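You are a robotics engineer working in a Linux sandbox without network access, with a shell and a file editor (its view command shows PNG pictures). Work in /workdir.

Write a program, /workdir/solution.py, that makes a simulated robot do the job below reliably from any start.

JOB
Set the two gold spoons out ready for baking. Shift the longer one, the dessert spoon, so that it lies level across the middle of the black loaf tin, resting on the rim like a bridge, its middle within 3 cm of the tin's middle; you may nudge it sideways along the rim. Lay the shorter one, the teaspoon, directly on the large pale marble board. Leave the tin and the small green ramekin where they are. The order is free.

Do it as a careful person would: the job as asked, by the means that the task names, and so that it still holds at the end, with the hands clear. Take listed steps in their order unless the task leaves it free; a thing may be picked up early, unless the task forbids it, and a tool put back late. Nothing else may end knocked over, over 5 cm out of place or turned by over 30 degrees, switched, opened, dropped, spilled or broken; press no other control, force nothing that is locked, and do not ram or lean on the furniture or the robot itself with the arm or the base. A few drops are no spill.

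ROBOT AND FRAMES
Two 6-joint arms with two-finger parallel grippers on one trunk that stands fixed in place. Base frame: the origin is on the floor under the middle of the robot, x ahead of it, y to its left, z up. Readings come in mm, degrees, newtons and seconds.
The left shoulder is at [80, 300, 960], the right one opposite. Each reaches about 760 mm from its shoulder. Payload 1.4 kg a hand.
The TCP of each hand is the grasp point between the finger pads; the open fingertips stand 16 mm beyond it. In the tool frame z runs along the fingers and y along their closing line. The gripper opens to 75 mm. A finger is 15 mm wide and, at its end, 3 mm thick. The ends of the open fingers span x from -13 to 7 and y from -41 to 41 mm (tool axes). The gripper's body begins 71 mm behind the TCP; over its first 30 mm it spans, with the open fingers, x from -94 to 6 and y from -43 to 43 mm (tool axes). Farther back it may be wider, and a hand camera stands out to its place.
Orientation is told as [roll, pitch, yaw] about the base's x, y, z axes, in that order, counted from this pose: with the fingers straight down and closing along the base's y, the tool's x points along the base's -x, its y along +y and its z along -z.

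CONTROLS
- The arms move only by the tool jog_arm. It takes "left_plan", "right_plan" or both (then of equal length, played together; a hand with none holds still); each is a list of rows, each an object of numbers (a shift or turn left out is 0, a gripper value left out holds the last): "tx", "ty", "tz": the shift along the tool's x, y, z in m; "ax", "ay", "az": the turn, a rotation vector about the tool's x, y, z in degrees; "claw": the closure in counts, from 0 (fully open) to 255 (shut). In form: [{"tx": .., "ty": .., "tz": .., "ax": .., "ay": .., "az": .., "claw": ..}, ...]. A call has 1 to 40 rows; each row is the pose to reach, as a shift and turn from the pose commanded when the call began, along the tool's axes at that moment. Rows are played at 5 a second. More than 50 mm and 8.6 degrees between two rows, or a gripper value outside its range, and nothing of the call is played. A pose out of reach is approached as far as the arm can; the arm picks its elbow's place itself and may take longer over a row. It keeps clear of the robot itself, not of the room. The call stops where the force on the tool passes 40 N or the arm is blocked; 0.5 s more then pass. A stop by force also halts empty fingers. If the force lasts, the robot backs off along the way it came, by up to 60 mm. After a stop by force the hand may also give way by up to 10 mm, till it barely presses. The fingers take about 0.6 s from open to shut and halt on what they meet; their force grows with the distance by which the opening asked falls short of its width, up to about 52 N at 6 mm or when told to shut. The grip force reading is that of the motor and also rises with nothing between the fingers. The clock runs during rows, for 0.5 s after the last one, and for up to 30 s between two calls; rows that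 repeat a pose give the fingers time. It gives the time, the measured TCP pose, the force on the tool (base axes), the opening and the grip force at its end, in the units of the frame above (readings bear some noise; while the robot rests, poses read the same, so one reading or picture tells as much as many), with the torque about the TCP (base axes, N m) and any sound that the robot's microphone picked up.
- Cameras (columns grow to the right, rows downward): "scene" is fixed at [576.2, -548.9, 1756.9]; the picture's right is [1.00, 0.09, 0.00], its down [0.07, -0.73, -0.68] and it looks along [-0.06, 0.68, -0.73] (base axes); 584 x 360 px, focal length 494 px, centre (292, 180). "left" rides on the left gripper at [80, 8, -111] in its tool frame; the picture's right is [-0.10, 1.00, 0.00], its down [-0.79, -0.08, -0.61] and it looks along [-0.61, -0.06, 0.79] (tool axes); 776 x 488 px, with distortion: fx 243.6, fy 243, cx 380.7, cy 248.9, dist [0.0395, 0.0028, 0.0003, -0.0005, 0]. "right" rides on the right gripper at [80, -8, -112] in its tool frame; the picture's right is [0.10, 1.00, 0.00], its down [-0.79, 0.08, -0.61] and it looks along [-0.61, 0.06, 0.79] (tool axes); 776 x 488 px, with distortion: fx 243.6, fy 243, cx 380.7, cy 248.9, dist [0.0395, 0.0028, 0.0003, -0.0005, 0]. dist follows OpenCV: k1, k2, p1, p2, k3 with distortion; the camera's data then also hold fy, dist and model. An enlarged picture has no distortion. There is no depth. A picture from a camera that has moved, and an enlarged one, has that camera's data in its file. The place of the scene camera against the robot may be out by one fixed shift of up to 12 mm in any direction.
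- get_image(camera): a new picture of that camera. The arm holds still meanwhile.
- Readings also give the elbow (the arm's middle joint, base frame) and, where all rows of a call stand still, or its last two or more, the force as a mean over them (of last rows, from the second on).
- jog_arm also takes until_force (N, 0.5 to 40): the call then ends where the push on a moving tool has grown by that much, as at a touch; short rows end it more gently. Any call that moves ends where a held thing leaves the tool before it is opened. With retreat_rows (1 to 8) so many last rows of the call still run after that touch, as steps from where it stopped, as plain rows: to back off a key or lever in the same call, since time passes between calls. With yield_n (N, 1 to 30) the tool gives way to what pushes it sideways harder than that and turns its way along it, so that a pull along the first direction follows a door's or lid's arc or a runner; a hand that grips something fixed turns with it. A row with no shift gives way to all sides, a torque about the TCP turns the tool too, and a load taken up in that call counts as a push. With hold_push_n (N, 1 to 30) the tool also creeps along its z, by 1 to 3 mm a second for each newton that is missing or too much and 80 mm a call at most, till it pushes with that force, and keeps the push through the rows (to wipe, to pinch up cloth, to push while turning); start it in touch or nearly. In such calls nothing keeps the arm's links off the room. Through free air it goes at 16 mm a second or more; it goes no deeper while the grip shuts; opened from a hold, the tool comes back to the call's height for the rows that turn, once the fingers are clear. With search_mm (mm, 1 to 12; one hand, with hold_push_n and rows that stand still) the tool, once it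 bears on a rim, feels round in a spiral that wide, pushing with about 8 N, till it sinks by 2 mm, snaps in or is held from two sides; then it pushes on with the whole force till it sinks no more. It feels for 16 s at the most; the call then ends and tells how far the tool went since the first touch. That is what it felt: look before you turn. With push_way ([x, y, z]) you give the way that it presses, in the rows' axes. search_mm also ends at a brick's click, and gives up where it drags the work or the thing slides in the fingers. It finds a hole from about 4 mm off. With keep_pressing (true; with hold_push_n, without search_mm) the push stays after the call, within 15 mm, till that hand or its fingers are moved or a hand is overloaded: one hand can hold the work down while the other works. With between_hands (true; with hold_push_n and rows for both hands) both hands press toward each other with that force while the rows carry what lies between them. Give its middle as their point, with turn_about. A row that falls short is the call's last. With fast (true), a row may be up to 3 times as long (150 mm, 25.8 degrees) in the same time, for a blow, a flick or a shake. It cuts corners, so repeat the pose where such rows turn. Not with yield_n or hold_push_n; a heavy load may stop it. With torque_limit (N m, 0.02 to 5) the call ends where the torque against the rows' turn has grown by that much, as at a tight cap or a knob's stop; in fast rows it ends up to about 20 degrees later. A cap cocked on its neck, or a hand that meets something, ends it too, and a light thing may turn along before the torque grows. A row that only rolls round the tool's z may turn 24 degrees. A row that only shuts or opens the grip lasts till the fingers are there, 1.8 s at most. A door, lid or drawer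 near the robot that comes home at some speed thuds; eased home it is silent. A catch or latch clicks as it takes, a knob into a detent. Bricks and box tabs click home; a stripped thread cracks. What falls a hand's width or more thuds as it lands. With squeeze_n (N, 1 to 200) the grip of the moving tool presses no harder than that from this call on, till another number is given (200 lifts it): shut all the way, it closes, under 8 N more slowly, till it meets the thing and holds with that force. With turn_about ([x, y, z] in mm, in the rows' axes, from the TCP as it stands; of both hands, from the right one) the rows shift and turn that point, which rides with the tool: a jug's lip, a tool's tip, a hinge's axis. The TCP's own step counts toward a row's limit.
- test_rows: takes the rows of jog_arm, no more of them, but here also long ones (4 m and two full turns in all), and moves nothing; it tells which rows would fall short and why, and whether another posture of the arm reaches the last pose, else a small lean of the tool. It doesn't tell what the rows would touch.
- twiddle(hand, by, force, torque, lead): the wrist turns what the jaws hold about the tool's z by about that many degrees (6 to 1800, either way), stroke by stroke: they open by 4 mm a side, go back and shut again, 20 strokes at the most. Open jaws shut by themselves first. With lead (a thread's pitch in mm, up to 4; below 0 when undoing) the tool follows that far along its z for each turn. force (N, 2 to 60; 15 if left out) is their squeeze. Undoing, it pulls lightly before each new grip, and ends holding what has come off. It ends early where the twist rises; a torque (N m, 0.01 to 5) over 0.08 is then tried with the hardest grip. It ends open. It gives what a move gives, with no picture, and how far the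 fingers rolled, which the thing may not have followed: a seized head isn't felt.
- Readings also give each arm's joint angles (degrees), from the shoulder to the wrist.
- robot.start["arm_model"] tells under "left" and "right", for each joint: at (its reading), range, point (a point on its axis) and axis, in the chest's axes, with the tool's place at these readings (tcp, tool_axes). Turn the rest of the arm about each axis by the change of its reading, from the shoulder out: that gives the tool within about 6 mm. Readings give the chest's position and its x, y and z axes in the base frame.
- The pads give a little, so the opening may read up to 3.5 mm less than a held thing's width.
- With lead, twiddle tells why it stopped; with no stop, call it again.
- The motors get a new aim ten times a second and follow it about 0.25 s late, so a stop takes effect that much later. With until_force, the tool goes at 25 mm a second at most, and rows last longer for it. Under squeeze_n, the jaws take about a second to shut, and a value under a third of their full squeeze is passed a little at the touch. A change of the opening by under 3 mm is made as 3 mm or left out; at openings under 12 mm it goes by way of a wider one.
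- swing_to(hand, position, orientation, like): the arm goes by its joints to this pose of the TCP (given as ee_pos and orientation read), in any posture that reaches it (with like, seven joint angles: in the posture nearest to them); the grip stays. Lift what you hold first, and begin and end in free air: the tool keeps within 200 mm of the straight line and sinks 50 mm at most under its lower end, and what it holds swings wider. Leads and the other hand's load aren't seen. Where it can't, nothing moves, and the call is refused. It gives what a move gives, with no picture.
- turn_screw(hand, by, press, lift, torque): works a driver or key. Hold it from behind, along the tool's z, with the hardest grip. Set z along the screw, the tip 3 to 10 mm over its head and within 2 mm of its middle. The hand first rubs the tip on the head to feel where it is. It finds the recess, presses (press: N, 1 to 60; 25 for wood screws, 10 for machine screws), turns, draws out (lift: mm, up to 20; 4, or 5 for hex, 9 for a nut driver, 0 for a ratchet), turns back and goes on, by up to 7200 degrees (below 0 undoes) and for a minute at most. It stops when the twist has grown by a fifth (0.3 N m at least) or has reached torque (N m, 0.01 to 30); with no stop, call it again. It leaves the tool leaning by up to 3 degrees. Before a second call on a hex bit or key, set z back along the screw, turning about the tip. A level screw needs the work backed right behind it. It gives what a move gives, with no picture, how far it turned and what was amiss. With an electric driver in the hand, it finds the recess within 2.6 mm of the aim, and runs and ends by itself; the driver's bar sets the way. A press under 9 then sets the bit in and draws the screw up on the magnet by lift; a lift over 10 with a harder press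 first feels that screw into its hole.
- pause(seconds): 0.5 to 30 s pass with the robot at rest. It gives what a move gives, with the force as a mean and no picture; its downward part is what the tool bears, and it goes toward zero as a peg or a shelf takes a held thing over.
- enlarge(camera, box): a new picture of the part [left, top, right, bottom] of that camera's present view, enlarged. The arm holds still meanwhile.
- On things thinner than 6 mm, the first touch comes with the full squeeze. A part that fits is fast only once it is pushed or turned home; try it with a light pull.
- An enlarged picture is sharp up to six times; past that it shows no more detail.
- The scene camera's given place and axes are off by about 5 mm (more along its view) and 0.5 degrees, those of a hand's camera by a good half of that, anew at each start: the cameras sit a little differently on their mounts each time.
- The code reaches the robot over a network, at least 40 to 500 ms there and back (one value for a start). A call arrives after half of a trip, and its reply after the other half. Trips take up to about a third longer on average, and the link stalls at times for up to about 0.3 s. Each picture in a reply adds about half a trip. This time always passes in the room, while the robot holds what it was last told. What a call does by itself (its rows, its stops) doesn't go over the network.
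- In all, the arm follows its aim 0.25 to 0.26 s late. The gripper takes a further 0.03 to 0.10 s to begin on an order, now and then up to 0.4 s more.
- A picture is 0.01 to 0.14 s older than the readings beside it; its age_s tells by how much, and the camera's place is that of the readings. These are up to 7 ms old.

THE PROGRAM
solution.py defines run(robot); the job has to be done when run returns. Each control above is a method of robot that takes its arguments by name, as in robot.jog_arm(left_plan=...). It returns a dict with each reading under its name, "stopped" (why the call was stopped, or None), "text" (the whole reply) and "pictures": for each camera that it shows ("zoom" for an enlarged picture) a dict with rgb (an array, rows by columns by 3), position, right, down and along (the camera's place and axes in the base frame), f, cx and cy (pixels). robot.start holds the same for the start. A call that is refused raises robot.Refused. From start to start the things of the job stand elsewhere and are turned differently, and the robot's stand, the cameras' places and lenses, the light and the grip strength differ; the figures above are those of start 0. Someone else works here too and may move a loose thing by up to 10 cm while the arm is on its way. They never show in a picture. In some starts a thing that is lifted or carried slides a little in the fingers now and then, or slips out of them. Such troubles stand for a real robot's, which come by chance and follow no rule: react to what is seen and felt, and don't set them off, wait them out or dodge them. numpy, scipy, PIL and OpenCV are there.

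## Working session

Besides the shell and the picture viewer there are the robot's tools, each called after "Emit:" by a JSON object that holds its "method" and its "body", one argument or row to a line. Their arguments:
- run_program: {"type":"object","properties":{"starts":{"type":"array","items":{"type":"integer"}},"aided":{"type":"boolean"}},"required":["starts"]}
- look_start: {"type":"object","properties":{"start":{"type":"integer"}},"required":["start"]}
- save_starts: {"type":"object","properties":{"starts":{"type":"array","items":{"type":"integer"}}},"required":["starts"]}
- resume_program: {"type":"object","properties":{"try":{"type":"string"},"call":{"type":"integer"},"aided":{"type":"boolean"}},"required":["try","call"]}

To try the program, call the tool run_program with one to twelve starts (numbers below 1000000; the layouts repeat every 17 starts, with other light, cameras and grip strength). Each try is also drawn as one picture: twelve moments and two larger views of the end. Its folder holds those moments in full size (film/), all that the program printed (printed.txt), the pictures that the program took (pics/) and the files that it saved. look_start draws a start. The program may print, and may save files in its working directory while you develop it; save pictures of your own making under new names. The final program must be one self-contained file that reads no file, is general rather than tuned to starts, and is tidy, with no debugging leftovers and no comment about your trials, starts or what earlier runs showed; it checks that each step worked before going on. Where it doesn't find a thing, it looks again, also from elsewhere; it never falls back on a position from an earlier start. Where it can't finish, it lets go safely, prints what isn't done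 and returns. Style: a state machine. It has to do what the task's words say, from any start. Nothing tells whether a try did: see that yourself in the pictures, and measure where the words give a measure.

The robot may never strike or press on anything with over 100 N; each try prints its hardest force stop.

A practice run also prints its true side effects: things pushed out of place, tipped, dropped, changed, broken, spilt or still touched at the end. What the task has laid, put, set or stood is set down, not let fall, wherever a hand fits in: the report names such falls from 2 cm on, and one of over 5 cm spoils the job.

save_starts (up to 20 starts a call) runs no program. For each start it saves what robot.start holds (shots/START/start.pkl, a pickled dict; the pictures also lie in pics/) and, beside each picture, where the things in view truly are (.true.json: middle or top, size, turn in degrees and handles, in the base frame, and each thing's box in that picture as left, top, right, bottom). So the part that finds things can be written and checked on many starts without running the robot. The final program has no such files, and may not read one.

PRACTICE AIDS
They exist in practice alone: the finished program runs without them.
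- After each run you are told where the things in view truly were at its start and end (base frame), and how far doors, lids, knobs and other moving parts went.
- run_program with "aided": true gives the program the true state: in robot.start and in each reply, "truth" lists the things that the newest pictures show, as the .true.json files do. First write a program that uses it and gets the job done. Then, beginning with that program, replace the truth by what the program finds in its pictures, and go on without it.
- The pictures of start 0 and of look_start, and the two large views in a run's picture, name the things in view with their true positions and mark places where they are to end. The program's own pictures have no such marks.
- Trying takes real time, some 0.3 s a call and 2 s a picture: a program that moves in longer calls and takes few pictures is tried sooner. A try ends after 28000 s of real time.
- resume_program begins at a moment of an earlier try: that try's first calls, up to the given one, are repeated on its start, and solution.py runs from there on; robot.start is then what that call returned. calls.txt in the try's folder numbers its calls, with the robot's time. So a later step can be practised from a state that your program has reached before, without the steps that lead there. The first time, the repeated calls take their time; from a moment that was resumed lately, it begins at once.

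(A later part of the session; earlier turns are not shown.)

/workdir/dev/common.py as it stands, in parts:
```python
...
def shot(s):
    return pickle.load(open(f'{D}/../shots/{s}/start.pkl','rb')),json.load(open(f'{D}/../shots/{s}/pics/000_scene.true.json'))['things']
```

```bash
cd /workdir/dev && cat p5_plan.py && cat p6_job.py
```

```text
# --------------------------------------------------------------------------- planning

HOVER = 22.0  # Height over the grip from which the fingers come straight in.
PINCH_DEPTH, NUDGE_DEPTH = 5.0, 9.0  # How far the fingertips reach below the handle.


@dataclass
class Plan:
    hand: Hand
    spoon: Spoon
    grip: np.ndarray  # The hand's pose in the spoon's frame.
    goal: np.ndarray  # The spoon's pose at the end.
    cost: float


def shortfall(value, least, ample):
    """A cost that is 0 from `ample` on, 4 at `least` and infinite below that."""
    return np.where(value < least, np.inf, 4 * np.maximum((ample - value) / (ample - least), 0) ** 2)


def cheapest(costs, least, surcharge):
    """Index and total of the smallest costs + surcharge(indices) under `least`, asking for few surcharges."""
    order = np.argsort(costs)
    best = None
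    for first in range(0, len(order), 500):
        batch = order[first:first + 500]
        if costs[batch[0]] >= least:
            break
        totals = costs[batch] + surcharge(batch)
        if totals.min() < least:
            best, least = batch[totals.argmin()], totals.min()
    return best, least


def landed(worktop, poses):
    """Hand poses, raised where the fingertips would be below the floor."""
    tips = apply(poses, FINGERTIPS)
    rise = np.maximum((worktop.floor(tips) - tips[..., 2]).max(-1), 0)
    return shifted(poses, rise[..., None] * UP)


def clearance(worktop, hand, poses, spoon=None):
    """The hand's distance from everything but `spoon`. The fingertips may touch the floor."""
    points = apply(poses, hand.skin)
    over_floor = (points[..., 2] - worktop.floor(points))[..., hand.skin[:, 2] < -10]
    return np.minimum(worktop.gap(points, spoon).min(-1), over_floor.min(-1))


def reach_cost(hand, poses):
    """For having the hand at these poses and just over them."""
    return shortfall(np.minimum(hand.slack(poses), hand.slack(shifted(poses, HOVER * UP))) / DEG, 2.5, 10)


def grips_on(spoon, depth, rolls):
    """Hand poses in the spoon's frame with the fingers astride the handle, and their costs."""
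    balance = -0.05 * spoon.length
    facing, tilt, roll, along = combinations(
        (0, np.pi), np.arange(2, 70, 3) * DEG, np.multiply(rolls, DEG),
        np.arange(spoon.neck + 12, spoon.length / 2 - 15, 6)).T
    upright = tool_rotation(facing, tilt)
    position = -upright @ [0.5, 0, 12]
    position[:, 2] = -depth - (upright @ FINGER_CORNER)[:, 2]
    unrolled = pose_of(position + np.outer(along, AHEAD), upright)
    costs = ((tilt / DEG - 30) / 18) ** 2 + (roll / DEG / 12) ** 2 + ((along - balance) / 15) ** 2
    costs += shortfall(spoon.bowl_gap(apply(spoon.pose @ unrolled, HAND_SKIN[HAND_SKIN[:, 2] > -60])).min(-1), 3, 7)
    return pose_of(rotation=about(AHEAD, roll)) @ unrolled, costs


def choose(worktop, hands, spoon, grips, grip_costs, goals, goal_costs):
    """The cheapest hand, grip and goal that are within reach and clear at both ends."""
    best = None
    starts = landed(worktop, spoon.pose @ grips)
    grip_costs = np.where(distance(starts, spoon.pose @ grips) > PINCH_DEPTH + 1, np.inf, grip_costs)
    for hand in hands:
        def cost_at(poses):
            poses = landed(worktop, poses)
            costs = reach_cost(hand, poses)
            within = np.isfinite(costs)
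            costs[within] += shortfall(clearance(worktop, hand, poses[within], spoon), 4, 13)
            return costs

        costs = grip_costs + reach_cost(hand, starts)
        usable = np.argsort(costs)[:min(np.isfinite(costs).sum(), 300)]
        costs = grip_costs[usable] + hand.handicap + cost_at(starts[usable])
        pair, cost = cheapest(np.add.outer(costs, goal_costs).ravel(), best.cost if best else np.inf,
                              lambda pairs: cost_at(goals[pairs % len(goals)] @ grips[usable[pairs // len(goals)]]))
        if pair is not None:
            best = Plan(hand, spoon, grips[usable[pair // len(goals)]], goals[pair % len(goals)], cost)
    return best


def bridge_pose(tin, spoon, side, offset=0.0):
    """The spoon square across the tin, its bowl on the rim and its handle toward the tin's side * y."""
    across = -(tin.width - tin.rim) / 2 - spoon.bowl_middle
    return tin.pose @ flat_pose([offset, side * across, tin.height], side * np.pi / 2)


def plan_nudge(worktop, hands):
    """Sliding the dessert spoon along the rim, as near to the tin's middle as a hand can follow."""
    tin, spoon = worktop.tin, worktop.dessert_spoon
    side = np.sign(spoon.pose[:3, 0] @ tin.pose[:3, 1])
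    start = tin.local(spoon.position)[0]
    offsets = np.arange(0, abs(start) - 10, 5)
    goals = np.array([bridge_pose(tin, spoon, side, np.sign(start) * offset) for offset in offsets])
    costs = (np.minimum(offsets, 20) / 7) ** 2 + np.maximum(offsets - 15, 0)
    return choose(worktop, hands, spoon, *grips_on(spoon, NUDGE_DEPTH, range(-54, 55, 6)), goals, costs)


def plan_carry(worktop, hands, spoon, goals, costs):
    costs = costs + (wrapped(yaw_of(goals) - yaw_of(spoon.pose)) / (35 * DEG)) ** 2 + distance(goals, spoon.pose) / 100
    usable = np.isfinite(costs)
    return choose(worktop, hands, spoon, *grips_on(spoon, PINCH_DEPTH, range(-28, 29, 7)), goals[usable], costs[usable])


def board_places(worktop, spoon):
    """Poses of the spoon flat on the board, and costs that grow near an edge or another thing."""
    board = worktop.board
    x, y, yaw = combinations(np.arange(-188, 189, 8), np.arange(-132, 133, 12),
                             yaw_of(spoon.pose) - yaw_of(board.pose) + np.arange(-60, 61, 12) * DEG).T
    places = board.pose @ flat_pose(np.c_[x, y, 0 * x], yaw)
    points = apply(places, spoon.skin[::4])
    free = np.min([-vessel.inset(points) for vessel in worktop.vessels] + [worktop.gap(points, spoon)], axis=0)
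    return places, shortfall(board.inset(points).min(-1), 14, 55) + shortfall(free.min(-1), 7, 28)


def route(worktop, hand, target, margin, held=None):
    """Two poses, over the hand and over the target and as low as can be, with a clear way between them."""
    if held is not None:
        load = apply(inverse(hand.pose) @ held.pose, held.skin)
    for rise, drop in sorted(itertools.product(range(0, 130, 6), repeat=2), key=lambda pair: 2 * pair[0] + pair[1]):
        path = between(shifted(hand.pose, rise * UP), shifted(target, drop * UP), 16)
        if hand.slack(path[1:]).min() < 0:
            continue
        if held is not None:
            points = apply(path, load)
            if min(worktop.gap(points, held).min(), (points[..., 2] - worktop.floor(points)).min()) < margin:
                continue
        if clearance(worktop, hand, path, held).min() >= margin:
            return path[0], path[-1]
    raise Setback("there is no clear way")

# ---------------------------------------------------------------------------- the job

class State(enum.Enum):
    SURVEY = enum.auto()
    CHOOSE = enum.auto()
    APPROACH = enum.auto()
    STRADDLE = enum.auto()
    NUDGE = enum.auto()
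    PICK_UP = enum.auto()
    CARRY = enum.auto()
    SET_DOWN = enum.auto()
    LET_GO = enum.auto()
    WITHDRAW = enum.auto()
    FINISHED = enum.auto()


class Job:
    def __init__(self, robot):
        self.robot = robot
        self.worktop = Worktop()
        self.hands = [Hand(robot, side) for side in ("left", "right")]
        self.plan = None
        self.todo = list(self.worktop.spoons)

    def run(self):
        state = State.SURVEY
        while state is not State.FINISHED:
            try:
                state = getattr(self, state.name.lower())()
            except (Setback, self.robot.Refused) as trouble:
                print(f"{state.name}: {trouble}")
                state = State.FINISHED if state is State.WITHDRAW else State.WITHDRAW if state in (State.APPROACH, State.LET_GO) else State.LET_GO

    def survey(self):
        true_top(self.robot.get_image(camera="scene")["truth"], self.worktop)
        return State.CHOOSE

    def make_plan(self, spoon, hands):
        if spoon is self.worktop.dessert_spoon:
            return plan_nudge(self.worktop, hands)
        return plan_carry(self.worktop, hands, spoon, *board_places(self.worktop, spoon))

    def choose(self):
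        if not self.todo:
            return State.FINISHED
        self.plan = self.make_plan(self.todo.pop(0), self.hands)
        return State.APPROACH

    @property
    def cruising_height(self):
        return self.worktop.tin.top + 85

    def ready_pose(self, hand):
        outward = unit((hand.home[:3, 3] - hand.arm.pivot) * (AHEAD + LEFT))
        position = (hand.arm.pivot + 230 * outward) * (AHEAD + LEFT) + self.cruising_height * UP
        return pose_of(position, tool_rotation(np.arctan2(outward[1], outward[0]), 25 * DEG))

    def lookout(self, hand, pose):
        outward = unit((pose[:3, 3] - hand.arm.pivot) * (AHEAD + LEFT))
        rise = self.cruising_height - pose[2, 3]
        for lean in np.arange(0, 40, 3) * DEG:
            lookout = stepped(pose, np.r_[rise * (UP - 0.6 * outward), lean * np.cross(outward, UP)])
            if hand.slack(lookout) > 8 * DEG:
                break
        return lookout

    def grip_pose(self, height=0.0):
        plan = self.plan
        pose = landed(self.worktop, plan.spoon.pose @ plan.grip)
        way_out = unit(np.cross(plan.spoon.pose[:3, 0], pose[:3, 1]))
        return shifted(pose, height * np.sign(way_out[2]) * way_out)

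    def locate(self, wide=False):
        hand, spoon, things = self.plan.hand, self.plan.spoon, self.worktop.things
        view = hand.view()
        sightings = [(view, thing, things + [hand]) for thing in things]
        if wide:
            fit(sightings, {hand: freedom_of(10, 10, 4, 4)}, (40, 30, 22, 16, 10, 6))
        else:
            fit(sightings, {hand: freedom_of(3, 3, 1, 1)}, (16, 10, 6))
        return fit(sightings, {hand: freedom_of(3, 3, 1, 1), spoon: freedom_of(1.5, 0.5, 0.5, 1)}, (6, 4, 3))

    def approach(self):
        hand = self.plan.hand
        hand.open_to(WORKING_OPENING)
        hand.move(self.ready_pose(hand))
        hand.move(self.lookout(hand, self.grip_pose()))
        self.locate(wide=True)
        self.plan = self.make_plan(self.plan.spoon, [hand])
        return State.STRADDLE

    def straddle(self):
        hand = self.plan.hand
        hand.move(*route(self.worktop, hand, shifted(self.grip_pose(HOVER), 12 * UP), 15), pace=20)
        hand.creep(self.grip_pose(HOVER), tolerance=2)
        self.locate()
        hand.settle(self.grip_pose(HOVER))
        hand.creep(self.grip_pose(), stride=12)
        self.locate()
        hand.settle(self.grip_pose())
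        return State.NUDGE if self.plan.spoon is self.worktop.dessert_spoon else State.PICK_UP

    def nudge(self):
        plan, hand = self.plan, self.plan.hand
        hand.open_to(12)
        hand.creep(plan.goal @ plan.grip)
        plan.spoon.pose = hand.pose @ inverse(plan.grip)
        self.locate()
        if abs(plan.grip[2, 1]) < 0.35:
            hand.open_to(0, squeeze_n=8)
            self.locate()
        return State.LET_GO

    def pick_up(self):
        plan, hand = self.plan, self.plan.hand
        hand.open_to(0, squeeze_n=20)
        if not 2 < hand.opening < 12:
            raise Setback("missed")
        self.held = inverse(hand.pose) @ plan.spoon.pose
        return State.CARRY

    def carry(self):
        plan, hand = self.plan, self.plan.hand
        up, over = route(self.worktop, hand, landed(self.worktop, plan.goal @ plan.grip), 9, plan.spoon)
        hand.creep(up, tolerance=2)
        plan.spoon.pose = hand.pose @ self.held
        self.locate()
        hand.creep(over, stride=30, tolerance=2)
        plan.spoon.pose = hand.pose @ self.held
        self.locate()
        return State.SET_DOWN

    def set_down(self):
        plan, hand = self.plan, self.plan.hand
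        hand.creep(landed(self.worktop, plan.goal @ plan.grip))
        plan.spoon.pose = hand.pose @ self.held
        self.locate()
        return State.LET_GO

    def let_go(self):
        hand = self.plan.hand
        hand.open_to(WORKING_OPENING, squeeze_n=200)
        way_out = unit(np.cross(self.plan.spoon.pose[:3, 0], hand.pose[:3, 1]))
        hand.creep(shifted(hand.pose, HOVER * np.sign(way_out[2]) * way_out), stride=12, tolerance=4)
        return State.WITHDRAW

    def withdraw(self):
        hand = self.plan.hand
        lookout = self.lookout(hand, hand.pose)
        hand.move(*route(self.worktop, hand, lookout, 12), lookout, pace=20)
        hand.move(self.ready_pose(hand))
        return State.SURVEY


def run(robot):
    Job(robot).run()
```

```bash
cd /workdir/dev && cat dbg.py hook.py common.py plantest.py fr.py mont.py; ls ../runs ../shots; cat ../shots/0/pics/000_scene.true.json | head -c 3000
```

```text
def overlay(view,bodies,others=None,scale=1):
    im=cv2.resize(view.rgb[...,::-1].copy(),None,fx=scale,fy=scale,interpolation=cv2.INTER_CUBIC)
    for b in bodies:
        o=Outline(view,b,bodies if others is None else others,4)
        if not len(o.points): continue
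        px=view.project(apply(b.pose,o.points)); good=o.agreeing()
        for p,g in zip(px,good):
            cv2.circle(im,(int((p[0]*scale-.5)*16),int((p[1]*scale-.5)*16)),14,(255,255,0) if g else (0,0,255),-1,cv2.LINE_AA,4)
    return im
def true_top(truth,top=None):
    T={o['name']:o for o in truth}; top=top or Worktop()
    for b,dy in zip(top.things,(0,0,-90,-90)):
        if b.name in T: o=T[b.name]; b.pose=flat_pose(list(o['centre'][:2])+[o['foot_top_z'][0]],(o['yaw']+dy)*DEG)
    o=T['marble pastry board']; top.board.pose=flat_pose(list(o['centre'][:2])+[o['foot_top_z'][1]],(o['yaw']+90)*DEG)
    return top

# DEV HOOKS
import pickle,time
np.set_printoptions(precision=1,suppress=True,linewidth=200)
LOG=[]; TR=open('trace.txt','w')
def tr(*a): print(*a,file=TR,flush=True)
def _wrap():
    play=Hand._play
    def _play(self,rows,**o):
        jog=self.robot.jog_arm
        try: return play(self,rows,**o)
        finally:
            r=self.last
            tr('   jog',r['t'],self.name[0],len(rows),'pos',self.position,'w',self.opening,'F',np.array(r[self.name+'_force']),r['stopped'] or '', 'SHORT' if 'out of reach' in r['text'] else '', r.get('sound',''), [l for l in r['text'].splitlines() if 'sound' in l.lower() or 'hear' in l.lower()] or '')
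    Hand._play=_play
    take=Hand._take
    def _take(self,r): self.last=r; take(self,r)
    Hand._take=_take
    mv=Hand.move
    def move(self,*t,**k):
        mv(self,*t,**k); e=difference(self.pose,t[-1]); tr('        miss',e[:3],e[3:]/DEG)
    Hand.move=move
    view=Hand.view
    def _view(self):
        r=self.robot.get_image(camera=self.name); self.lastview=View(r['pictures'][self.name],self,self.mount); self.truth=r.get('truth'); return self.lastview
    Hand.view=_view
    loc=Job.locate
    def locate(self,*a,**k):
        try:
            r=None; r=loc(self,*a,**k); return r
        finally:
            h=self.plan.hand; e=h.error; sp=self.plan.spoon; g=inverse(sp.pose)@h.pose; d=difference(g,self.plan.grip)
            tr(' LOOK',len(LOG),'err',e[:3],e[3:]/DEG,'grip off',d[:3],d[3:]/DEG,r and [f'{x:.2f}/{n}' for x,n in r],'spoon',sp.position,round(yaw_of(sp.pose)/DEG,1),[(o['centre'],o['yaw'],o['tilt']) for o in h.truth or [] if o['name']==sp.name])
            T=self.worktop.things; cv2.imwrite(f'look{len(LOG):02}.jpg',overlay(h.lastview,T,T+[h],1.5)); LOG.append(0)
    Job.locate=locate
    for st in State:
        n=st.name.lower()
        if hasattr(Job,n):
            def mk(f,n):
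                def g(self):
                    tr('STATE',n); t=time.process_time(); r=f(self); p=self.plan
                    if n in('choose','approach') and p:
                        z=p.grip[:3,2]; tr(f"  plan {p.spoon.name} {p.hand.name} cost {p.cost:.1f} tilt {np.degrees(np.arcsin(z[0])):.0f} roll {np.degrees(np.arctan2(z[1],-z[2])):.0f} along {(p.grip@[.5,0,12,1])[0]:.0f} goal",p.goal[:3,3],round(yaw_of(p.goal)/DEG))
                    tr(f'  cpu {time.process_time()-t:.1f}'); return r
                return g
            setattr(Job,n,mk(getattr(Job,n),n))
_wrap()
_run=run
class Spy:
    def __init__(s,r): s.r=r; s.start=r.start; s.Refused=r.Refused; s.calls=[('start',{},r.start)]
    def __getattr__(s,n):
        def f(**k):
            r=getattr(s.r,n)(**k); s.calls.append((n,k,r)); return r
        return f
def run(robot):
    s=Spy(robot)
    try: _run(s)
    finally: pickle.dump(s.calls,open('log.pkl','wb'))
import pickle,json,sys,glob,os,time
D=os.path.dirname(os.path.abspath(__file__))
for f in sorted(glob.glob(D+'/p[0-9]_*.py'))+[D+'/dbg.py']: exec(compile(open(f).read(),f,'exec'))
from mont import mont
np.set_printoptions(precision=1,suppress=True,linewidth=200)
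def read_pose(r,side): return pose_of(r[side+'_ee_pos'],Rotation.from_euler('xyz',r[side+'_orientation'],degrees=True).as_matrix()@FINGERS_DOWN)
def shot(s):
    return pickle.load(open(f'{D}/../shots/{s}/start.pkl','rb')),json.load(open(f'{D}/../shots/{s}/pics/000_scene.true.json'))['things']
from common import *
class H:
    def __init__(s,st,side): s.name=side; s.arm=Arm(st,side); s.handicap=0; s.slack=s.arm.slack; s.skin=np.vstack([HAND_SKIN,wireframe(camera_parts(inverse(read_pose(st,side))@camera_pose(st['pictures'][side])),8)])
def desc(p,top):
    if p is None: return 'NONE'
    g=p.grip; z=g[:3,2]; a=p.spoon.pose@g; b=landed(top,p.goal@g)
    return f"{p.hand.name[0]} cost {p.cost:.1f} tilt {np.degrees(np.arcsin(z[0])):.0f} roll {np.degrees(np.arctan2(z[1],-z[2])):.0f} along {(g@[.5,0,12,1])[0]:.0f} slack {p.hand.arm.slack(a)/DEG:.0f}/{p.hand.arm.slack(b)/DEG:.0f} clear {clearance(top,p.hand,a,p.spoon):.0f}/{clearance(top,p.hand,b,p.spoon):.0f}"
if __name__=='__main__':
  for s in range(17):
    st,tr=shot(s); top=true_top(tr); hands=[H(st,k) for k in('left','right')]
    t=time.time(); p=plan_nudge(top,hands); t1=time.time()
    q=plan_carry(top,hands,top.teaspoon,*board_places(top,top.teaspoon)); t2=time.time()
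    print(s,desc(p,top),p and top.tin.local(p.goal[:3,3])[0].round(),f'{t1-t:.1f}s')
    print('      ',desc(q,top),q and (top.teaspoon.local(q.goal[:3,3])[:2],round(wrapped(yaw_of(q.goal)-yaw_of(top.teaspoon.pose))/DEG),int(top.board.inset(apply(q.goal,top.teaspoon.skin)).min())),f'{t2-t1:.1f}s')
from common import *
def series(run):
    L=pickle.load(open(f'../runs/{run}/log.pkl','rb')); st=L[0][2]; out={}
    for side in('left','right'):
        arm=Arm(st,side); cmd=read_pose(st,side); rows=[]
        def Q(p):
            a,P=arm.solve(p); w=P[3]-arm.pivot; return np.r_[np.arctan2(w[1],w[0]),a]/DEG
        for n,k,r in L[1:]:
            if n=='jog_arm' and side+'_plan' in k:
                path=[]
                for w in k[side+'_plan']:
                    c=cmd@pose_of([1000*w.get(x,0) for x in('tx','ty','tz')],turn(np.radians([w.get(x,0) for x in('ax','ay','az')]))); path.append(Q(c))
                cmd=c
                if r['stopped']: cmd=read_pose(r,side)
                rows.append((np.array(path),Q(read_pose(r,side)),r[side+'_ee_pos']))
        out[side]=rows
    return out
if __name__=='__main__':
    np.set_printoptions(precision=2)
    R=series(sys.argv[1])[sys.argv[2]]; pc=R[0][0][-1]; pm=R[0][1]
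    for p,m,x in R:
        print('dcmd',(p[-1]-pc).round(2),'dmeas',(m-pm).round(2),'cmd-meas',(p[-1]-m).round(2)); pc,pm=p[-1],m
import sys,cv2,numpy as np,os
def mont(files,out,cols=2,w=776,h=488,labels=None):
    ims=[]
    for i,f in enumerate(files):
        im=cv2.imread(f) if isinstance(f,str) else f
        s=min(w/im.shape[1],h/im.shape[0]); im=cv2.resize(im,None,fx=s,fy=s,interpolation=cv2.INTER_AREA if s<1 else cv2.INTER_CUBIC)
        c=np.zeros((h,w,3),np.uint8); c[:im.shape[0],:im.shape[1]]=im[:h,:w]
        cv2.putText(c,labels[i] if labels else (os.path.basename(f) if isinstance(f,str) else str(i)),(4,16),0,.55,(0,0,255),2); ims.append(c)
    while len(ims)%cols: ims.append(ims[0]*0)
    cv2.imwrite(out,np.vstack([np.hstack(ims[i:i+cols]) for i in range(0,len(ims),cols)]))
if __name__=='__main__':
    cols=int(sys.argv[2]); w=int(sys.argv[3])
    mont(sys.argv[4:],sys.argv[1],cols,w,int(w*488/776))
../runs:
002_start0
003_start0
004_start0
005_start1
005_start10
005_start11
005_start12
005_start15
005_start16
005_start2
005_start3
005_start4
005_start5
005_start8
005_start9
006_start1
007_start0
007_start10
007_start11
007_start12
007_start16
007_start2
007_start3
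007_start8

../shots:
0
1
10
11
12
13
14
15
16
2
3
4
5
6
7
8
9
{"time_s": 0.0, "things": [{"name": "dessert spoon", "centre": [579.0, -22.0, 999.0], "size": [37.0, 184.0, 7.0], "yaw": 89.0, "tilt": 0, "foot_top_z": [996.0, 1003.0], "box": [270, 245, 370, 266]}, {"name": "loaf tin", "centre": [580.0, 63.0, 961.0], "size": [250.0, 130.0, 70.0], "yaw": 89.0, "tilt": 0, "foot_top_z": [926.0, 996.0], "box": [284, 177, 357, 291]}, {"name": "teaspoon", "centre": [595.0, 263.0, 972.0], "size": [27.0, 134.0, 7.0], "yaw": 89.0, "tilt": 0, "foot_top_z": [968.0, 975.0], "box": [303, 156, 362, 168]}, {"name": "marble pastry board", "centre": [672.0, 141.0, 918.0], "size": [330.0, 440.0, 16.0], "yaw": 2.0, "tilt": 0, "foot_top_z": [910.0, 926.0], "box": [282, 149, 458, 318]}, {"name": "ramekin", "centre": [595.0, 263.0, 947.0], "size": [88.0, 84.0, 42.0], "yaw": -1.0, "tilt": 0, "foot_top_z": [926.0, 968.0], "box": [313, 151, 351, 181]}]}
```

```bash
cd /workdir && python3 dev/mont.py /tmp/all.png 3 584 $(for i in 0 1 2 3 4 5 6 7 8; do echo shots/$i/pics/000_scene.png; done) && python3 dev/mont.py /tmp/all2.png 3 584 $(for i in 9 10 11 12 13 14 15 16; do echo shots/$i/pics/000_scene.png; done)
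```

```text
(no output)
```

View /tmp/all.png

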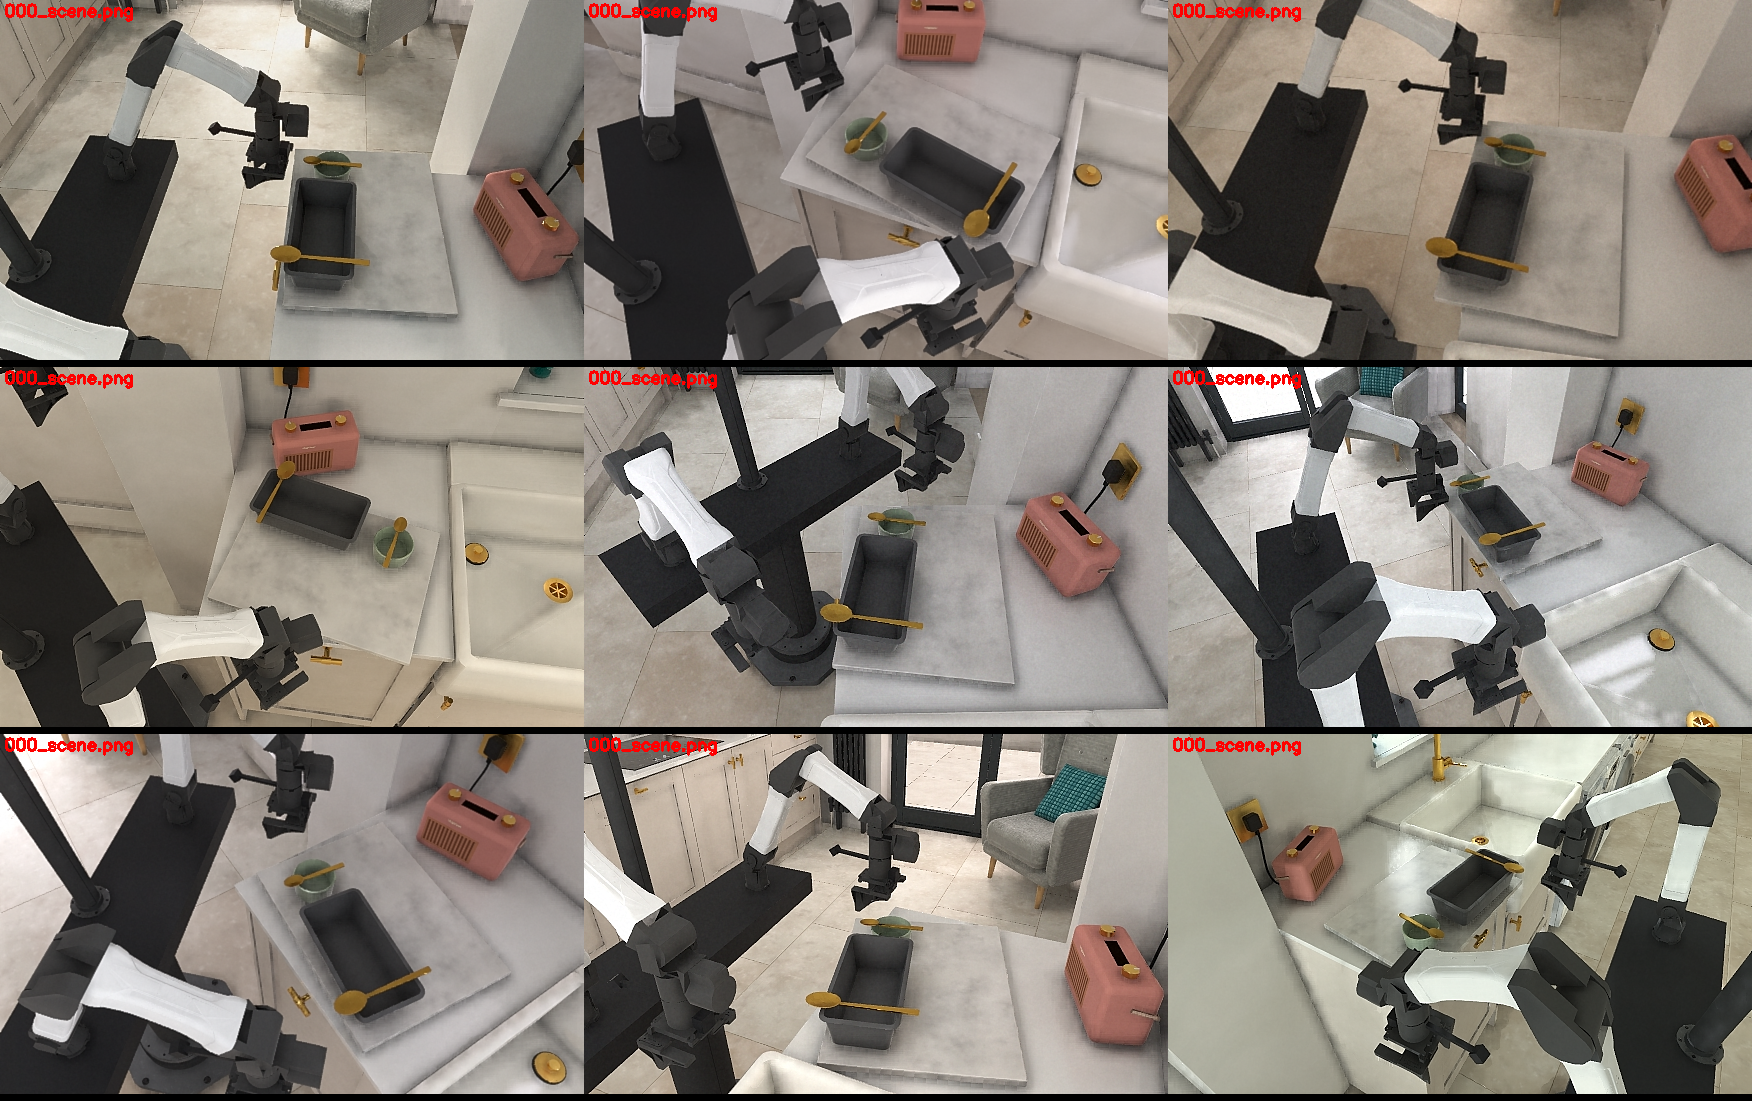

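View /tmp/all2.png

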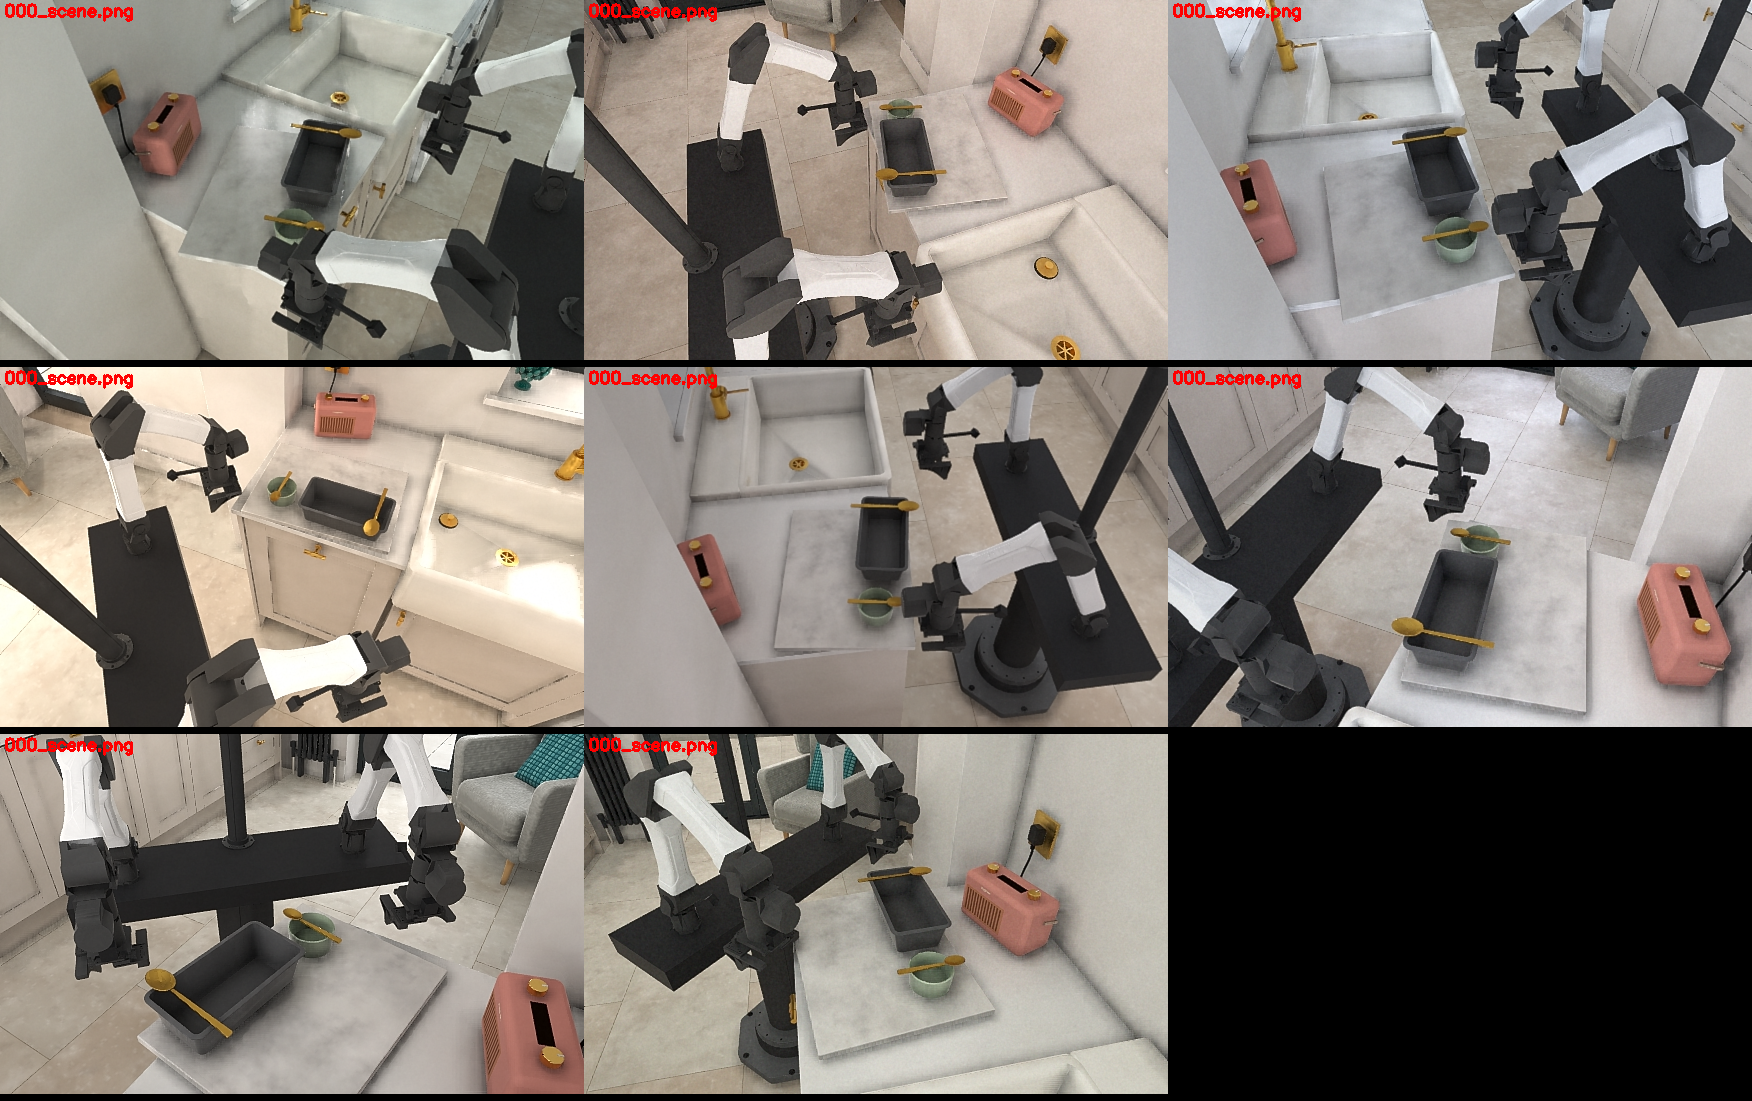

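Emit:
{"method": "save_starts", "body": {
  "starts": [17,18,19,20,21,22,23,24,25,26,27,28,29,30,31,32,33,34,35,36]
}}

```text
shots/17: start.pkl, pics/000_scene.true.json, pics/000_right.true.json, pics/000_left.true.json
shots/18: start.pkl, pics/000_scene.true.json, pics/000_right.true.json, pics/000_left.true.json
shots/19: start.pkl, pics/000_scene.true.json, pics/000_right.true.json, pics/000_left.true.json
shots/20: start.pkl, pics/000_scene.true.json, pics/000_right.true.json, pics/000_left.true.json
shots/21: start.pkl, pics/000_scene.true.json, pics/000_right.true.json, pics/000_left.true.json
shots/22: start.pkl, pics/000_scene.true.json, pics/000_right.true.json, pics/000_left.true.json
shots/23: start.pkl, pics/000_scene.true.json, pics/000_right.true.json, pics/000_left.true.json
shots/24: start.pkl, pics/000_scene.true.json, pics/000_right.true.json, pics/000_left.true.json
shots/25: start.pkl, pics/000_scene.true.json, pics/000_right.true.json, pics/000_left.true.json
shots/26: start.pkl, pics/000_scene.true.json, pics/000_right.true.json, pics/000_left.true.json
shots/27: start.pkl, pics/000_scene.true.json, pics/000_right.true.json, pics/000_left.true.json
shots/28: start.pkl, pics/000_scene.true.json, pics/000_right.true.json, pics/000_left.true.json
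shots/29: start.pkl, pics/000_scene.true.json, pics/000_right.true.json, pics/000_left.true.json
shots/30: start.pkl, pics/000_scene.true.json, pics/000_right.true.json, pics/000_left.true.json
shots/31: start.pkl, pics/000_scene.true.json, pics/000_right.true.json, pics/000_left.true.json
shots/32: start.pkl, pics/000_scene.true.json, pics/000_right.true.json, pics/000_left.true.json
shots/33: start.pkl, pics/000_scene.true.json, pics/000_right.true.json, pics/000_left.true.json
shots/34: start.pkl, pics/000_scene.true.json, pics/000_right.true.json, pics/000_left.true.json
shots/35: start.pkl, pics/000_scene.true.json, pics/000_right.true.json, pics/000_left.true.json
shots/36: start.pkl, pics/000_scene.true.json, pics/000_right.true.json, pics/000_left.true.json
```

Emit:
{"method": "save_starts", "body": {
  "starts": [37,38,39,40,41,42,43,44,45,46,47,48,49,50,51,52,53,54,55,56]
}}

```text
shots/37: start.pkl, pics/000_scene.true.json, pics/000_right.true.json, pics/000_left.true.json
shots/38: start.pkl, pics/000_scene.true.json, pics/000_right.true.json, pics/000_left.true.json
shots/39: start.pkl, pics/000_scene.true.json, pics/000_right.true.json, pics/000_left.true.json
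shots/40: start.pkl, pics/000_scene.true.json, pics/000_right.true.json, pics/000_left.true.json
shots/41: start.pkl, pics/000_scene.true.json, pics/000_right.true.json, pics/000_left.true.json
shots/42: start.pkl, pics/000_scene.true.json, pics/000_right.true.json, pics/000_left.true.json
shots/43: start.pkl, pics/000_scene.true.json, pics/000_right.true.json, pics/000_left.true.json
shots/44: start.pkl, pics/000_scene.true.json, pics/000_right.true.json, pics/000_left.true.json
shots/45: start.pkl, pics/000_scene.true.json, pics/000_right.true.json, pics/000_left.true.json
shots/46: start.pkl, pics/000_scene.true.json, pics/000_right.true.json, pics/000_left.true.json
shots/47: start.pkl, pics/000_scene.true.json, pics/000_right.true.json, pics/000_left.true.json
shots/48: start.pkl, pics/000_scene.true.json, pics/000_right.true.json, pics/000_left.true.json
shots/49: start.pkl, pics/000_scene.true.json, pics/000_right.true.json, pics/000_left.true.json
shots/50: start.pkl, pics/000_scene.true.json, pics/000_right.true.json, pics/000_left.true.json
shots/51: start.pkl, pics/000_scene.true.json, pics/000_right.true.json, pics/000_left.true.json
shots/52: start.pkl, pics/000_scene.true.json, pics/000_right.true.json, pics/000_left.true.json
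shots/53: start.pkl, pics/000_scene.true.json, pics/000_right.true.json, pics/000_left.true.json
shots/54: start.pkl, pics/000_scene.true.json, pics/000_right.true.json, pics/000_left.true.json
shots/55: start.pkl, pics/000_scene.true.json, pics/000_right.true.json, pics/000_left.true.json
shots/56: start.pkl, pics/000_scene.true.json, pics/000_right.true.json, pics/000_left.true.json
```

Emit:
{"method": "save_starts", "body": {
  "starts": [57,58,59,60,61,62,63,64,65,66,67,68,69,70,71,72,73,74,75,76]
}}

```text
shots/57: start.pkl, pics/000_scene.true.json, pics/000_right.true.json, pics/000_left.true.json
shots/58: start.pkl, pics/000_scene.true.json, pics/000_right.true.json, pics/000_left.true.json
shots/59: start.pkl, pics/000_scene.true.json, pics/000_right.true.json, pics/000_left.true.json
shots/60: start.pkl, pics/000_scene.true.json, pics/000_right.true.json, pics/000_left.true.json
shots/61: start.pkl, pics/000_scene.true.json, pics/000_right.true.json, pics/000_left.true.json
shots/62: start.pkl, pics/000_scene.true.json, pics/000_right.true.json, pics/000_left.true.json
shots/63: start.pkl, pics/000_scene.true.json, pics/000_right.true.json, pics/000_left.true.json
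shots/64: start.pkl, pics/000_scene.true.json, pics/000_right.true.json, pics/000_left.true.json
shots/65: start.pkl, pics/000_scene.true.json, pics/000_right.true.json, pics/000_left.true.json
shots/66: start.pkl, pics/000_scene.true.json, pics/000_right.true.json, pics/000_left.true.json
shots/67: start.pkl, pics/000_scene.true.json, pics/000_right.true.json, pics/000_left.true.json
shots/68: start.pkl, pics/000_scene.true.json, pics/000_right.true.json, pics/000_left.true.json
shots/69: start.pkl, pics/000_scene.true.json, pics/000_right.true.json, pics/000_left.true.json
shots/70: start.pkl, pics/000_scene.true.json, pics/000_right.true.json, pics/000_left.true.json
shots/71: start.pkl, pics/000_scene.true.json, pics/000_right.true.json, pics/000_left.true.json
shots/72: start.pkl, pics/000_scene.true.json, pics/000_right.true.json, pics/000_left.true.json
shots/73: start.pkl, pics/000_scene.true.json, pics/000_right.true.json, pics/000_left.true.json
shots/74: start.pkl, pics/000_scene.true.json, pics/000_right.true.json, pics/000_left.true.json
shots/75: start.pkl, pics/000_scene.true.json, pics/000_right.true.json, pics/000_left.true.json
shots/76: start.pkl, pics/000_scene.true.json, pics/000_right.true.json, pics/000_left.true.json
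```

```bash
cd /workdir/dev && cat > t.py <<'E'
from common import *
for l in range(17):
  for s in range(l,77,17):
    st,tr=shot(s); p=st['pictures']['scene']; T={o['name']:o for o in tr}
    print(l,s,np.array(p['position']).round(),round(p['f']),p['rgb'].shape[:2],[ (T[n]['centre'],T[n]['yaw']) if n in T else None for n in('loaf tin','dessert spoon')], len(T))
E
python3 t.py | head -80; cd ..; python3 dev/mont.py /tmp/all.png 4 440 $(for i in $(seq 17 40); do echo shots/$i/pics/000_scene.png; done)
```

```text
0 0 [ 576. -549. 1757.] 494 (360, 584) [([580.0, 63.0, 961.0], 89.0), ([579.0, -22.0, 999.0], 89.0)] 5
0 17 [ 625.  753. 1609.] 435 (360, 584) [([580.0, 63.0, 961.0], 89.0), ([579.0, -22.0, 999.0], 89.0)] 5
0 34 [ 793.  782. 1520.] 399 (360, 584) [([580.0, 63.0, 961.0], 89.0), ([579.0, -22.0, 999.0], 89.0)] 5
0 51 [ 685. -585. 1716.] 494 (360, 584) [([580.0, 63.0, 961.0], 89.0), ([579.0, -22.0, 999.0], 89.0)] 5
0 68 [ 978. -500. 1674.] 494 (360, 584) [([580.0, 63.0, 961.0], 89.0), ([579.0, -22.0, 999.0], 89.0)] 5
1 1 [ 241. -458. 1693.] 446 (360, 584) [([560.0, -106.0, 961.0], 121.0), ([604.0, -178.0, 999.0], 121.0)] 10
1 18 [ 649. -545. 1663.] 402 (360, 584) [([560.0, -106.0, 961.0], 121.0), ([604.0, -178.0, 999.0], 121.0)] 11
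1 35 [ 822. -617. 2009.] 494 (360, 584) [([560.0, -106.0, 961.0], 121.0), ([604.0, -178.0, 999.0], 121.0)] 11
1 52 [ 981. -247. 1683.] 419 (360, 584) [([560.0, -106.0, 961.0], 121.0), ([604.0, -178.0, 999.0], 121.0)] 11
1 69 [ 911. -551. 1517.] 422 (360, 584) [([560.0, -106.0, 961.0], 121.0), ([604.0, -178.0, 999.0], 121.0)] 11
2 2 [ 548. -508. 1772.] 494 (360, 584) [([530.0, -13.0, 961.0], 82.0), ([518.0, -97.0, 999.0], 82.0)] 5
2 19 [ 521. -499. 1773.] 494 (360, 584) [([530.0, -13.0, 961.0], 82.0), ([518.0, -97.0, 999.0], 82.0)] 5
2 36 [ 723. -464. 1772.] 494 (360, 584) [([530.0, -13.0, 961.0], 82.0), ([518.0, -97.0, 999.0], 82.0)] 5
2 53 [ 318. -474. 1762.] 494 (360, 584) [([530.0, -13.0, 961.0], 82.0), ([518.0, -97.0, 999.0], 82.0)] 5
2 70 [ 835.  657. 1540.] 376 (360, 584) [([530.0, -13.0, 961.0], 82.0), ([518.0, -97.0, 999.0], 82.0)] 5
3 3 [ 194. -656. 1879.] 494 (360, 584) [([621.0, -145.0, 961.0], -60.0), ([578.0, -72.0, 999.0], -60.0)] 6
3 20 [1050. -623. 1622.] 433 (360, 584) [([621.0, -145.0, 961.0], -60.0), ([578.0, -72.0, 999.0], -60.0)] 6
3 37 [ 637. -676. 1854.] 376 (360, 584) [([621.0, -145.0, 961.0], -60.0), ([578.0, -72.0, 999.0], -60.0)] 6
3 54 [  80. -750. 1763.] 484 (360, 584) [([621.0, -145.0, 961.0], -60.0), ([578.0, -72.0, 999.0], -60.0)] 6
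3 71 [  -1. -541. 1879.] 494 (360, 584) [([621.0, -145.0, 961.0], -60.0), ([578.0, -72.0, 999.0], -60.0)] 6
4 4 [ 868. -422. 1622.] 405 (360, 584) [([551.0, -82.0, 961.0], 125.0), ([600.0, -152.0, 999.0], 125.0)] 7
4 21 [ 924. -321. 1649.] 409 (360, 584) [([551.0, -82.0, 961.0], 125.0), ([600.0, -152.0, 999.0], 125.0)] 7
4 38 [1066. -313. 1510.] 455 (360, 584) [([551.0, -82.0, 961.0], 125.0), ([600.0, -152.0, 999.0], 125.0)] 7
4 55 [1094.   14. 1590.] 494 (360, 584) [([551.0, -82.0, 961.0], 125.0), ([600.0, -152.0, 999.0], 125.0)] 7
4 72 [ 979. -317. 1605.] 423 (360, 584) [([551.0, -82.0, 961.0], 125.0), ([600.0, -152.0, 999.0], 125.0)] 7
5 5 [ 171. -568. 1600.] 354 (360, 584) [([557.0, 59.0, 961.0], 89.0), ([556.0, -26.0, 999.0], 89.0)] 5
5 22 [  64. -689. 1952.] 494 (360, 584) [([557.0, 59.0, 961.0], 89.0), ([556.0, -26.0, 999.0], 89.0)] 5
5 39 [ 643. -490. 1787.] 494 (360, 584) [([557.0, 59.0, 961.0], 89.0), ([556.0, -26.0, 999.0], 89.0)] 5
5 56 [ 887. -520. 1684.] 494 (360, 584) [([557.0, 59.0, 961.0], 89.0), ([556.0, -26.0, 999.0], 89.0)] 5
5 73 [ 228. -455. 1740.] 494 (360, 584) [([557.0, 59.0, 961.0], 89.0), ([556.0, -26.0, 999.0], 89.0)] 5
6 6 [ 531. -483. 1707.] 461 (360, 584) [([557.0, -68.0, 961.0], 127.0), ([608.0, -136.0, 999.0], 127.0)] 7
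6 23 [1230. -524. 1755.] 494 (360, 584) [([557.0, -68.0, 961.0], 127.0), ([608.0, -136.0, 999.0], 127.0)] 7
6 40 [1090. -275. 1506.] 470 (360, 584) [([557.0, -68.0, 961.0], 127.0), ([608.0, -136.0, 999.0], 127.0)] 7
6 57 [ 821. -359. 1696.] 405 (360, 584) [([557.0, -68.0, 961.0], 127.0), ([608.0, -136.0, 999.0], 127.0)] 7
6 74 [ 984. -221. 1652.] 431 (360, 584) [([557.0, -68.0, 961.0], 127.0), ([608.0, -136.0, 999.0], 127.0)] 7
7 7 [ 874. -727. 1536.] 494 (360, 584) [([597.0, -107.0, 961.0], 104.0), ([618.0, -190.0, 999.0], 104.0)] 5
7 24 [ 935. -690. 1553.] 494 (360, 584) [([597.0, -107.0, 961.0], 104.0), ([618.0, -190.0, 999.0], 104.0)] 5
7 41 [ 250.  480. 1762.] 393 (360, 584) [([597.0, -107.0, 961.0], 104.0), ([618.0, -190.0, 999.0], 104.0)] 5
7 58 [ 281.  509. 1758.] 389 (360, 584) [([597.0, -107.0, 961.0], 104.0), ([618.0, -190.0, 999.0], 104.0)] 5
7 75 [ 298.  580. 1707.] 386 (360, 584) [([597.0, -107.0, 961.0], 104.0), ([618.0, -190.0, 999.0], 104.0)] 5
8 8 [ 179.  580. 1594.] 383 (360, 584) [([539.0, -116.0, 961.0], 82.0), ([528.0, -200.0, 999.0], 82.0)] 5
8 25 [ 624. -503. 1761.] 494 (360, 584) [([539.0, -116.0, 961.0], 82.0), ([528.0, -200.0, 999.0], 82.0)] 5
8 42 [ 674. -679. 1573.] 494 (360, 584) [([539.0, -116.0, 961.0], 82.0), ([528.0, -200.0, 999.0], 82.0)] 5
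8 59 [ 253.  493. 1712.] 381 (360, 584) [([539.0, -116.0, 961.0], 82.0), ([528.0, -200.0, 999.0], 82.0)] 5
8 76 [ 554. -762. 2009.] 494 (360, 584) [([539.0, -116.0, 961.0], 82.0), ([528.0, -200.0, 999.0], 82.0)] 5
9 9 [ 288.  625. 1685.] 414 (360, 584) [([598.0, -34.0, 961.0], 105.0), ([621.0, -116.0, 999.0], 105.0)] 5
9 26 [1053. -420. 1736.] 494 (360, 584) [([598.0, -34.0, 961.0], 105.0), ([621.0, -116.0, 999.0], 105.0)] 5
9 43 [ 848.  758. 1540.] 392 (360, 584) [([598.0, -34.0, 961.0], 105.0), ([621.0, -116.0, 999.0], 105.0)] 5
9 60 [  26.  712. 1966.] 494 (360, 584) [([598.0, -34.0, 961.0], 105.0), ([621.0, -116.0, 999.0], 105.0)] 5
10 10 [ 265. -518. 1721.] 353 (360, 584) [([548.0, 73.0, 961.0], 76.0), ([528.0, -10.0, 999.0], 76.0)] 6
10 27 [ 152. -564. 2093.] 487 (360, 584) [([548.0, 73.0, 961.0], 76.0), ([528.0, -10.0, 999.0], 76.0)] 6
10 44 [ 328. -470. 1783.] 494 (360, 584) [([548.0, 73.0, 961.0], 76.0), ([528.0, -10.0, 999.0], 76.0)] 6
10 61 [ 808.  738. 1590.] 376 (360, 584) [([548.0, 73.0, 961.0], 76.0), ([528.0, -10.0, 999.0], 76.0)] 6
11 11 [ 697.  775. 1594.] 416 (360, 584) [([600.0, 45.0, 961.0], 94.0), ([607.0, -39.0, 999.0], 94.0)] 5
11 28 [ 695. -749. 1521.] 480 (360, 584) [([600.0, 45.0, 961.0], 94.0), ([607.0, -39.0, 999.0], 94.0)] 5
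11 45 [ 682.  655. 1734.] 403 (360, 584) [([600.0, 45.0, 961.0], 94.0), ([607.0, -39.0, 999.0], 94.0)] 5
11 62 [ 800. -474. 1797.] 494 (360, 584) [([600.0, 45.0, 961.0], 94.0), ([607.0, -39.0, 999.0], 94.0)] 5
12 12 [ 239. -454. 1735.] 361 (360, 584) [([634.0, 117.0, 961.0], 135.0), ([694.0, 57.0, 999.0], 135.0)] 6
12 29 [ 215.  729. 1734.] 433 (360, 584) [([634.0, 117.0, 961.0], 135.0), ([694.0, 57.0, 999.0], 135.0)] 6
12 46 [ 134.  647. 1765.] 422 (360, 584) [([634.0, 117.0, 961.0], 135.0), ([694.0, 57.0, 999.0], 135.0)] 6
12 63 [  85.  513. 1821.] 423 (360, 584) [([634.0, 117.0, 961.0], 135.0), ([694.0, 57.0, 999.0], 135.0)] 6
13 13 [ 647.  857. 1972.] 494 (360, 584) [([542.0, 35.0, 961.0], 80.0), ([528.0, -49.0, 999.0], 80.0)] 5
13 30 [ 801. -488. 1751.] 494 (360, 584) [([542.0, 35.0, 961.0], 80.0), ([528.0, -49.0, 999.0], 80.0)] 5
13 47 [ 930. -335. 1787.] 494 (360, 584) [([542.0, 35.0, 961.0], 80.0), ([528.0, -49.0, 999.0], 80.0)] 5
13 64 [ 644. -868. 1923.] 494 (360, 584) [([542.0, 35.0, 961.0], 80.0), ([528.0, -49.0, 999.0], 80.0)] 5
14 14 [ 788. -595. 1720.] 494 (360, 584) [([581.0, -47.0, 961.0], 97.0), ([593.0, -131.0, 999.0], 97.0)] 5
14 31 [ 132.  424. 1730.] 494 (360, 584) [([581.0, -47.0, 961.0], 97.0), ([593.0, -131.0, 999.0], 97.0)] 5
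14 48 [ 941. -430. 1783.] 494 (360, 584) [([581.0, -47.0, 961.0], 97.0), ([593.0, -131.0, 999.0], 97.0)] 5
14 65 [  20.  716. 1933.] 494 (360, 584) [([581.0, -47.0, 961.0], 97.0), ([593.0, -131.0, 999.0], 97.0)] 5
15 15 [1140. -145. 1562.] 494 (360, 584) [([589.0, -107.0, 961.0], 125.0), ([639.0, -176.0, 999.0], 125.0)] 7
15 32 [1204. -119. 1473.] 494 (360, 584) [([589.0, -107.0, 961.0], 125.0), ([639.0, -176.0, 999.0], 125.0)] 7
15 49 [ 121. -467. 1624.] 430 (360, 584) [([589.0, -107.0, 961.0], 125.0), ([639.0, -176.0, 999.0], 125.0)] 8
15 66 [ 192.  390. 1699.] 488 (360, 584) [([589.0, -107.0, 961.0], 125.0), ([639.0, -176.0, 999.0], 125.0)] 6
16 16 [ 902. -694. 1503.] 393 (360, 584) [([558.0, -45.0, 961.0], -43.0), ([495.0, 12.0, 999.0], -43.0)] 6
16 33 [  84.  583. 1991.] 494 (360, 584) [([558.0, -45.0, 961.0], -43.0), ([495.0, 12.0, 999.0], -43.0)] 6
16 50 [ 236. -739. 1619.] 439 (360, 584) [([558.0, -45.0, 961.0], -43.0), ([495.0, 12.0, 999.0], -43.0)] 6
16 67 [  82. -570. 1703.] 463 (360, 584) [([558.0, -45.0, 961.0], -43.0), ([495.0, 12.0, 999.0], -43.0)] 6
```

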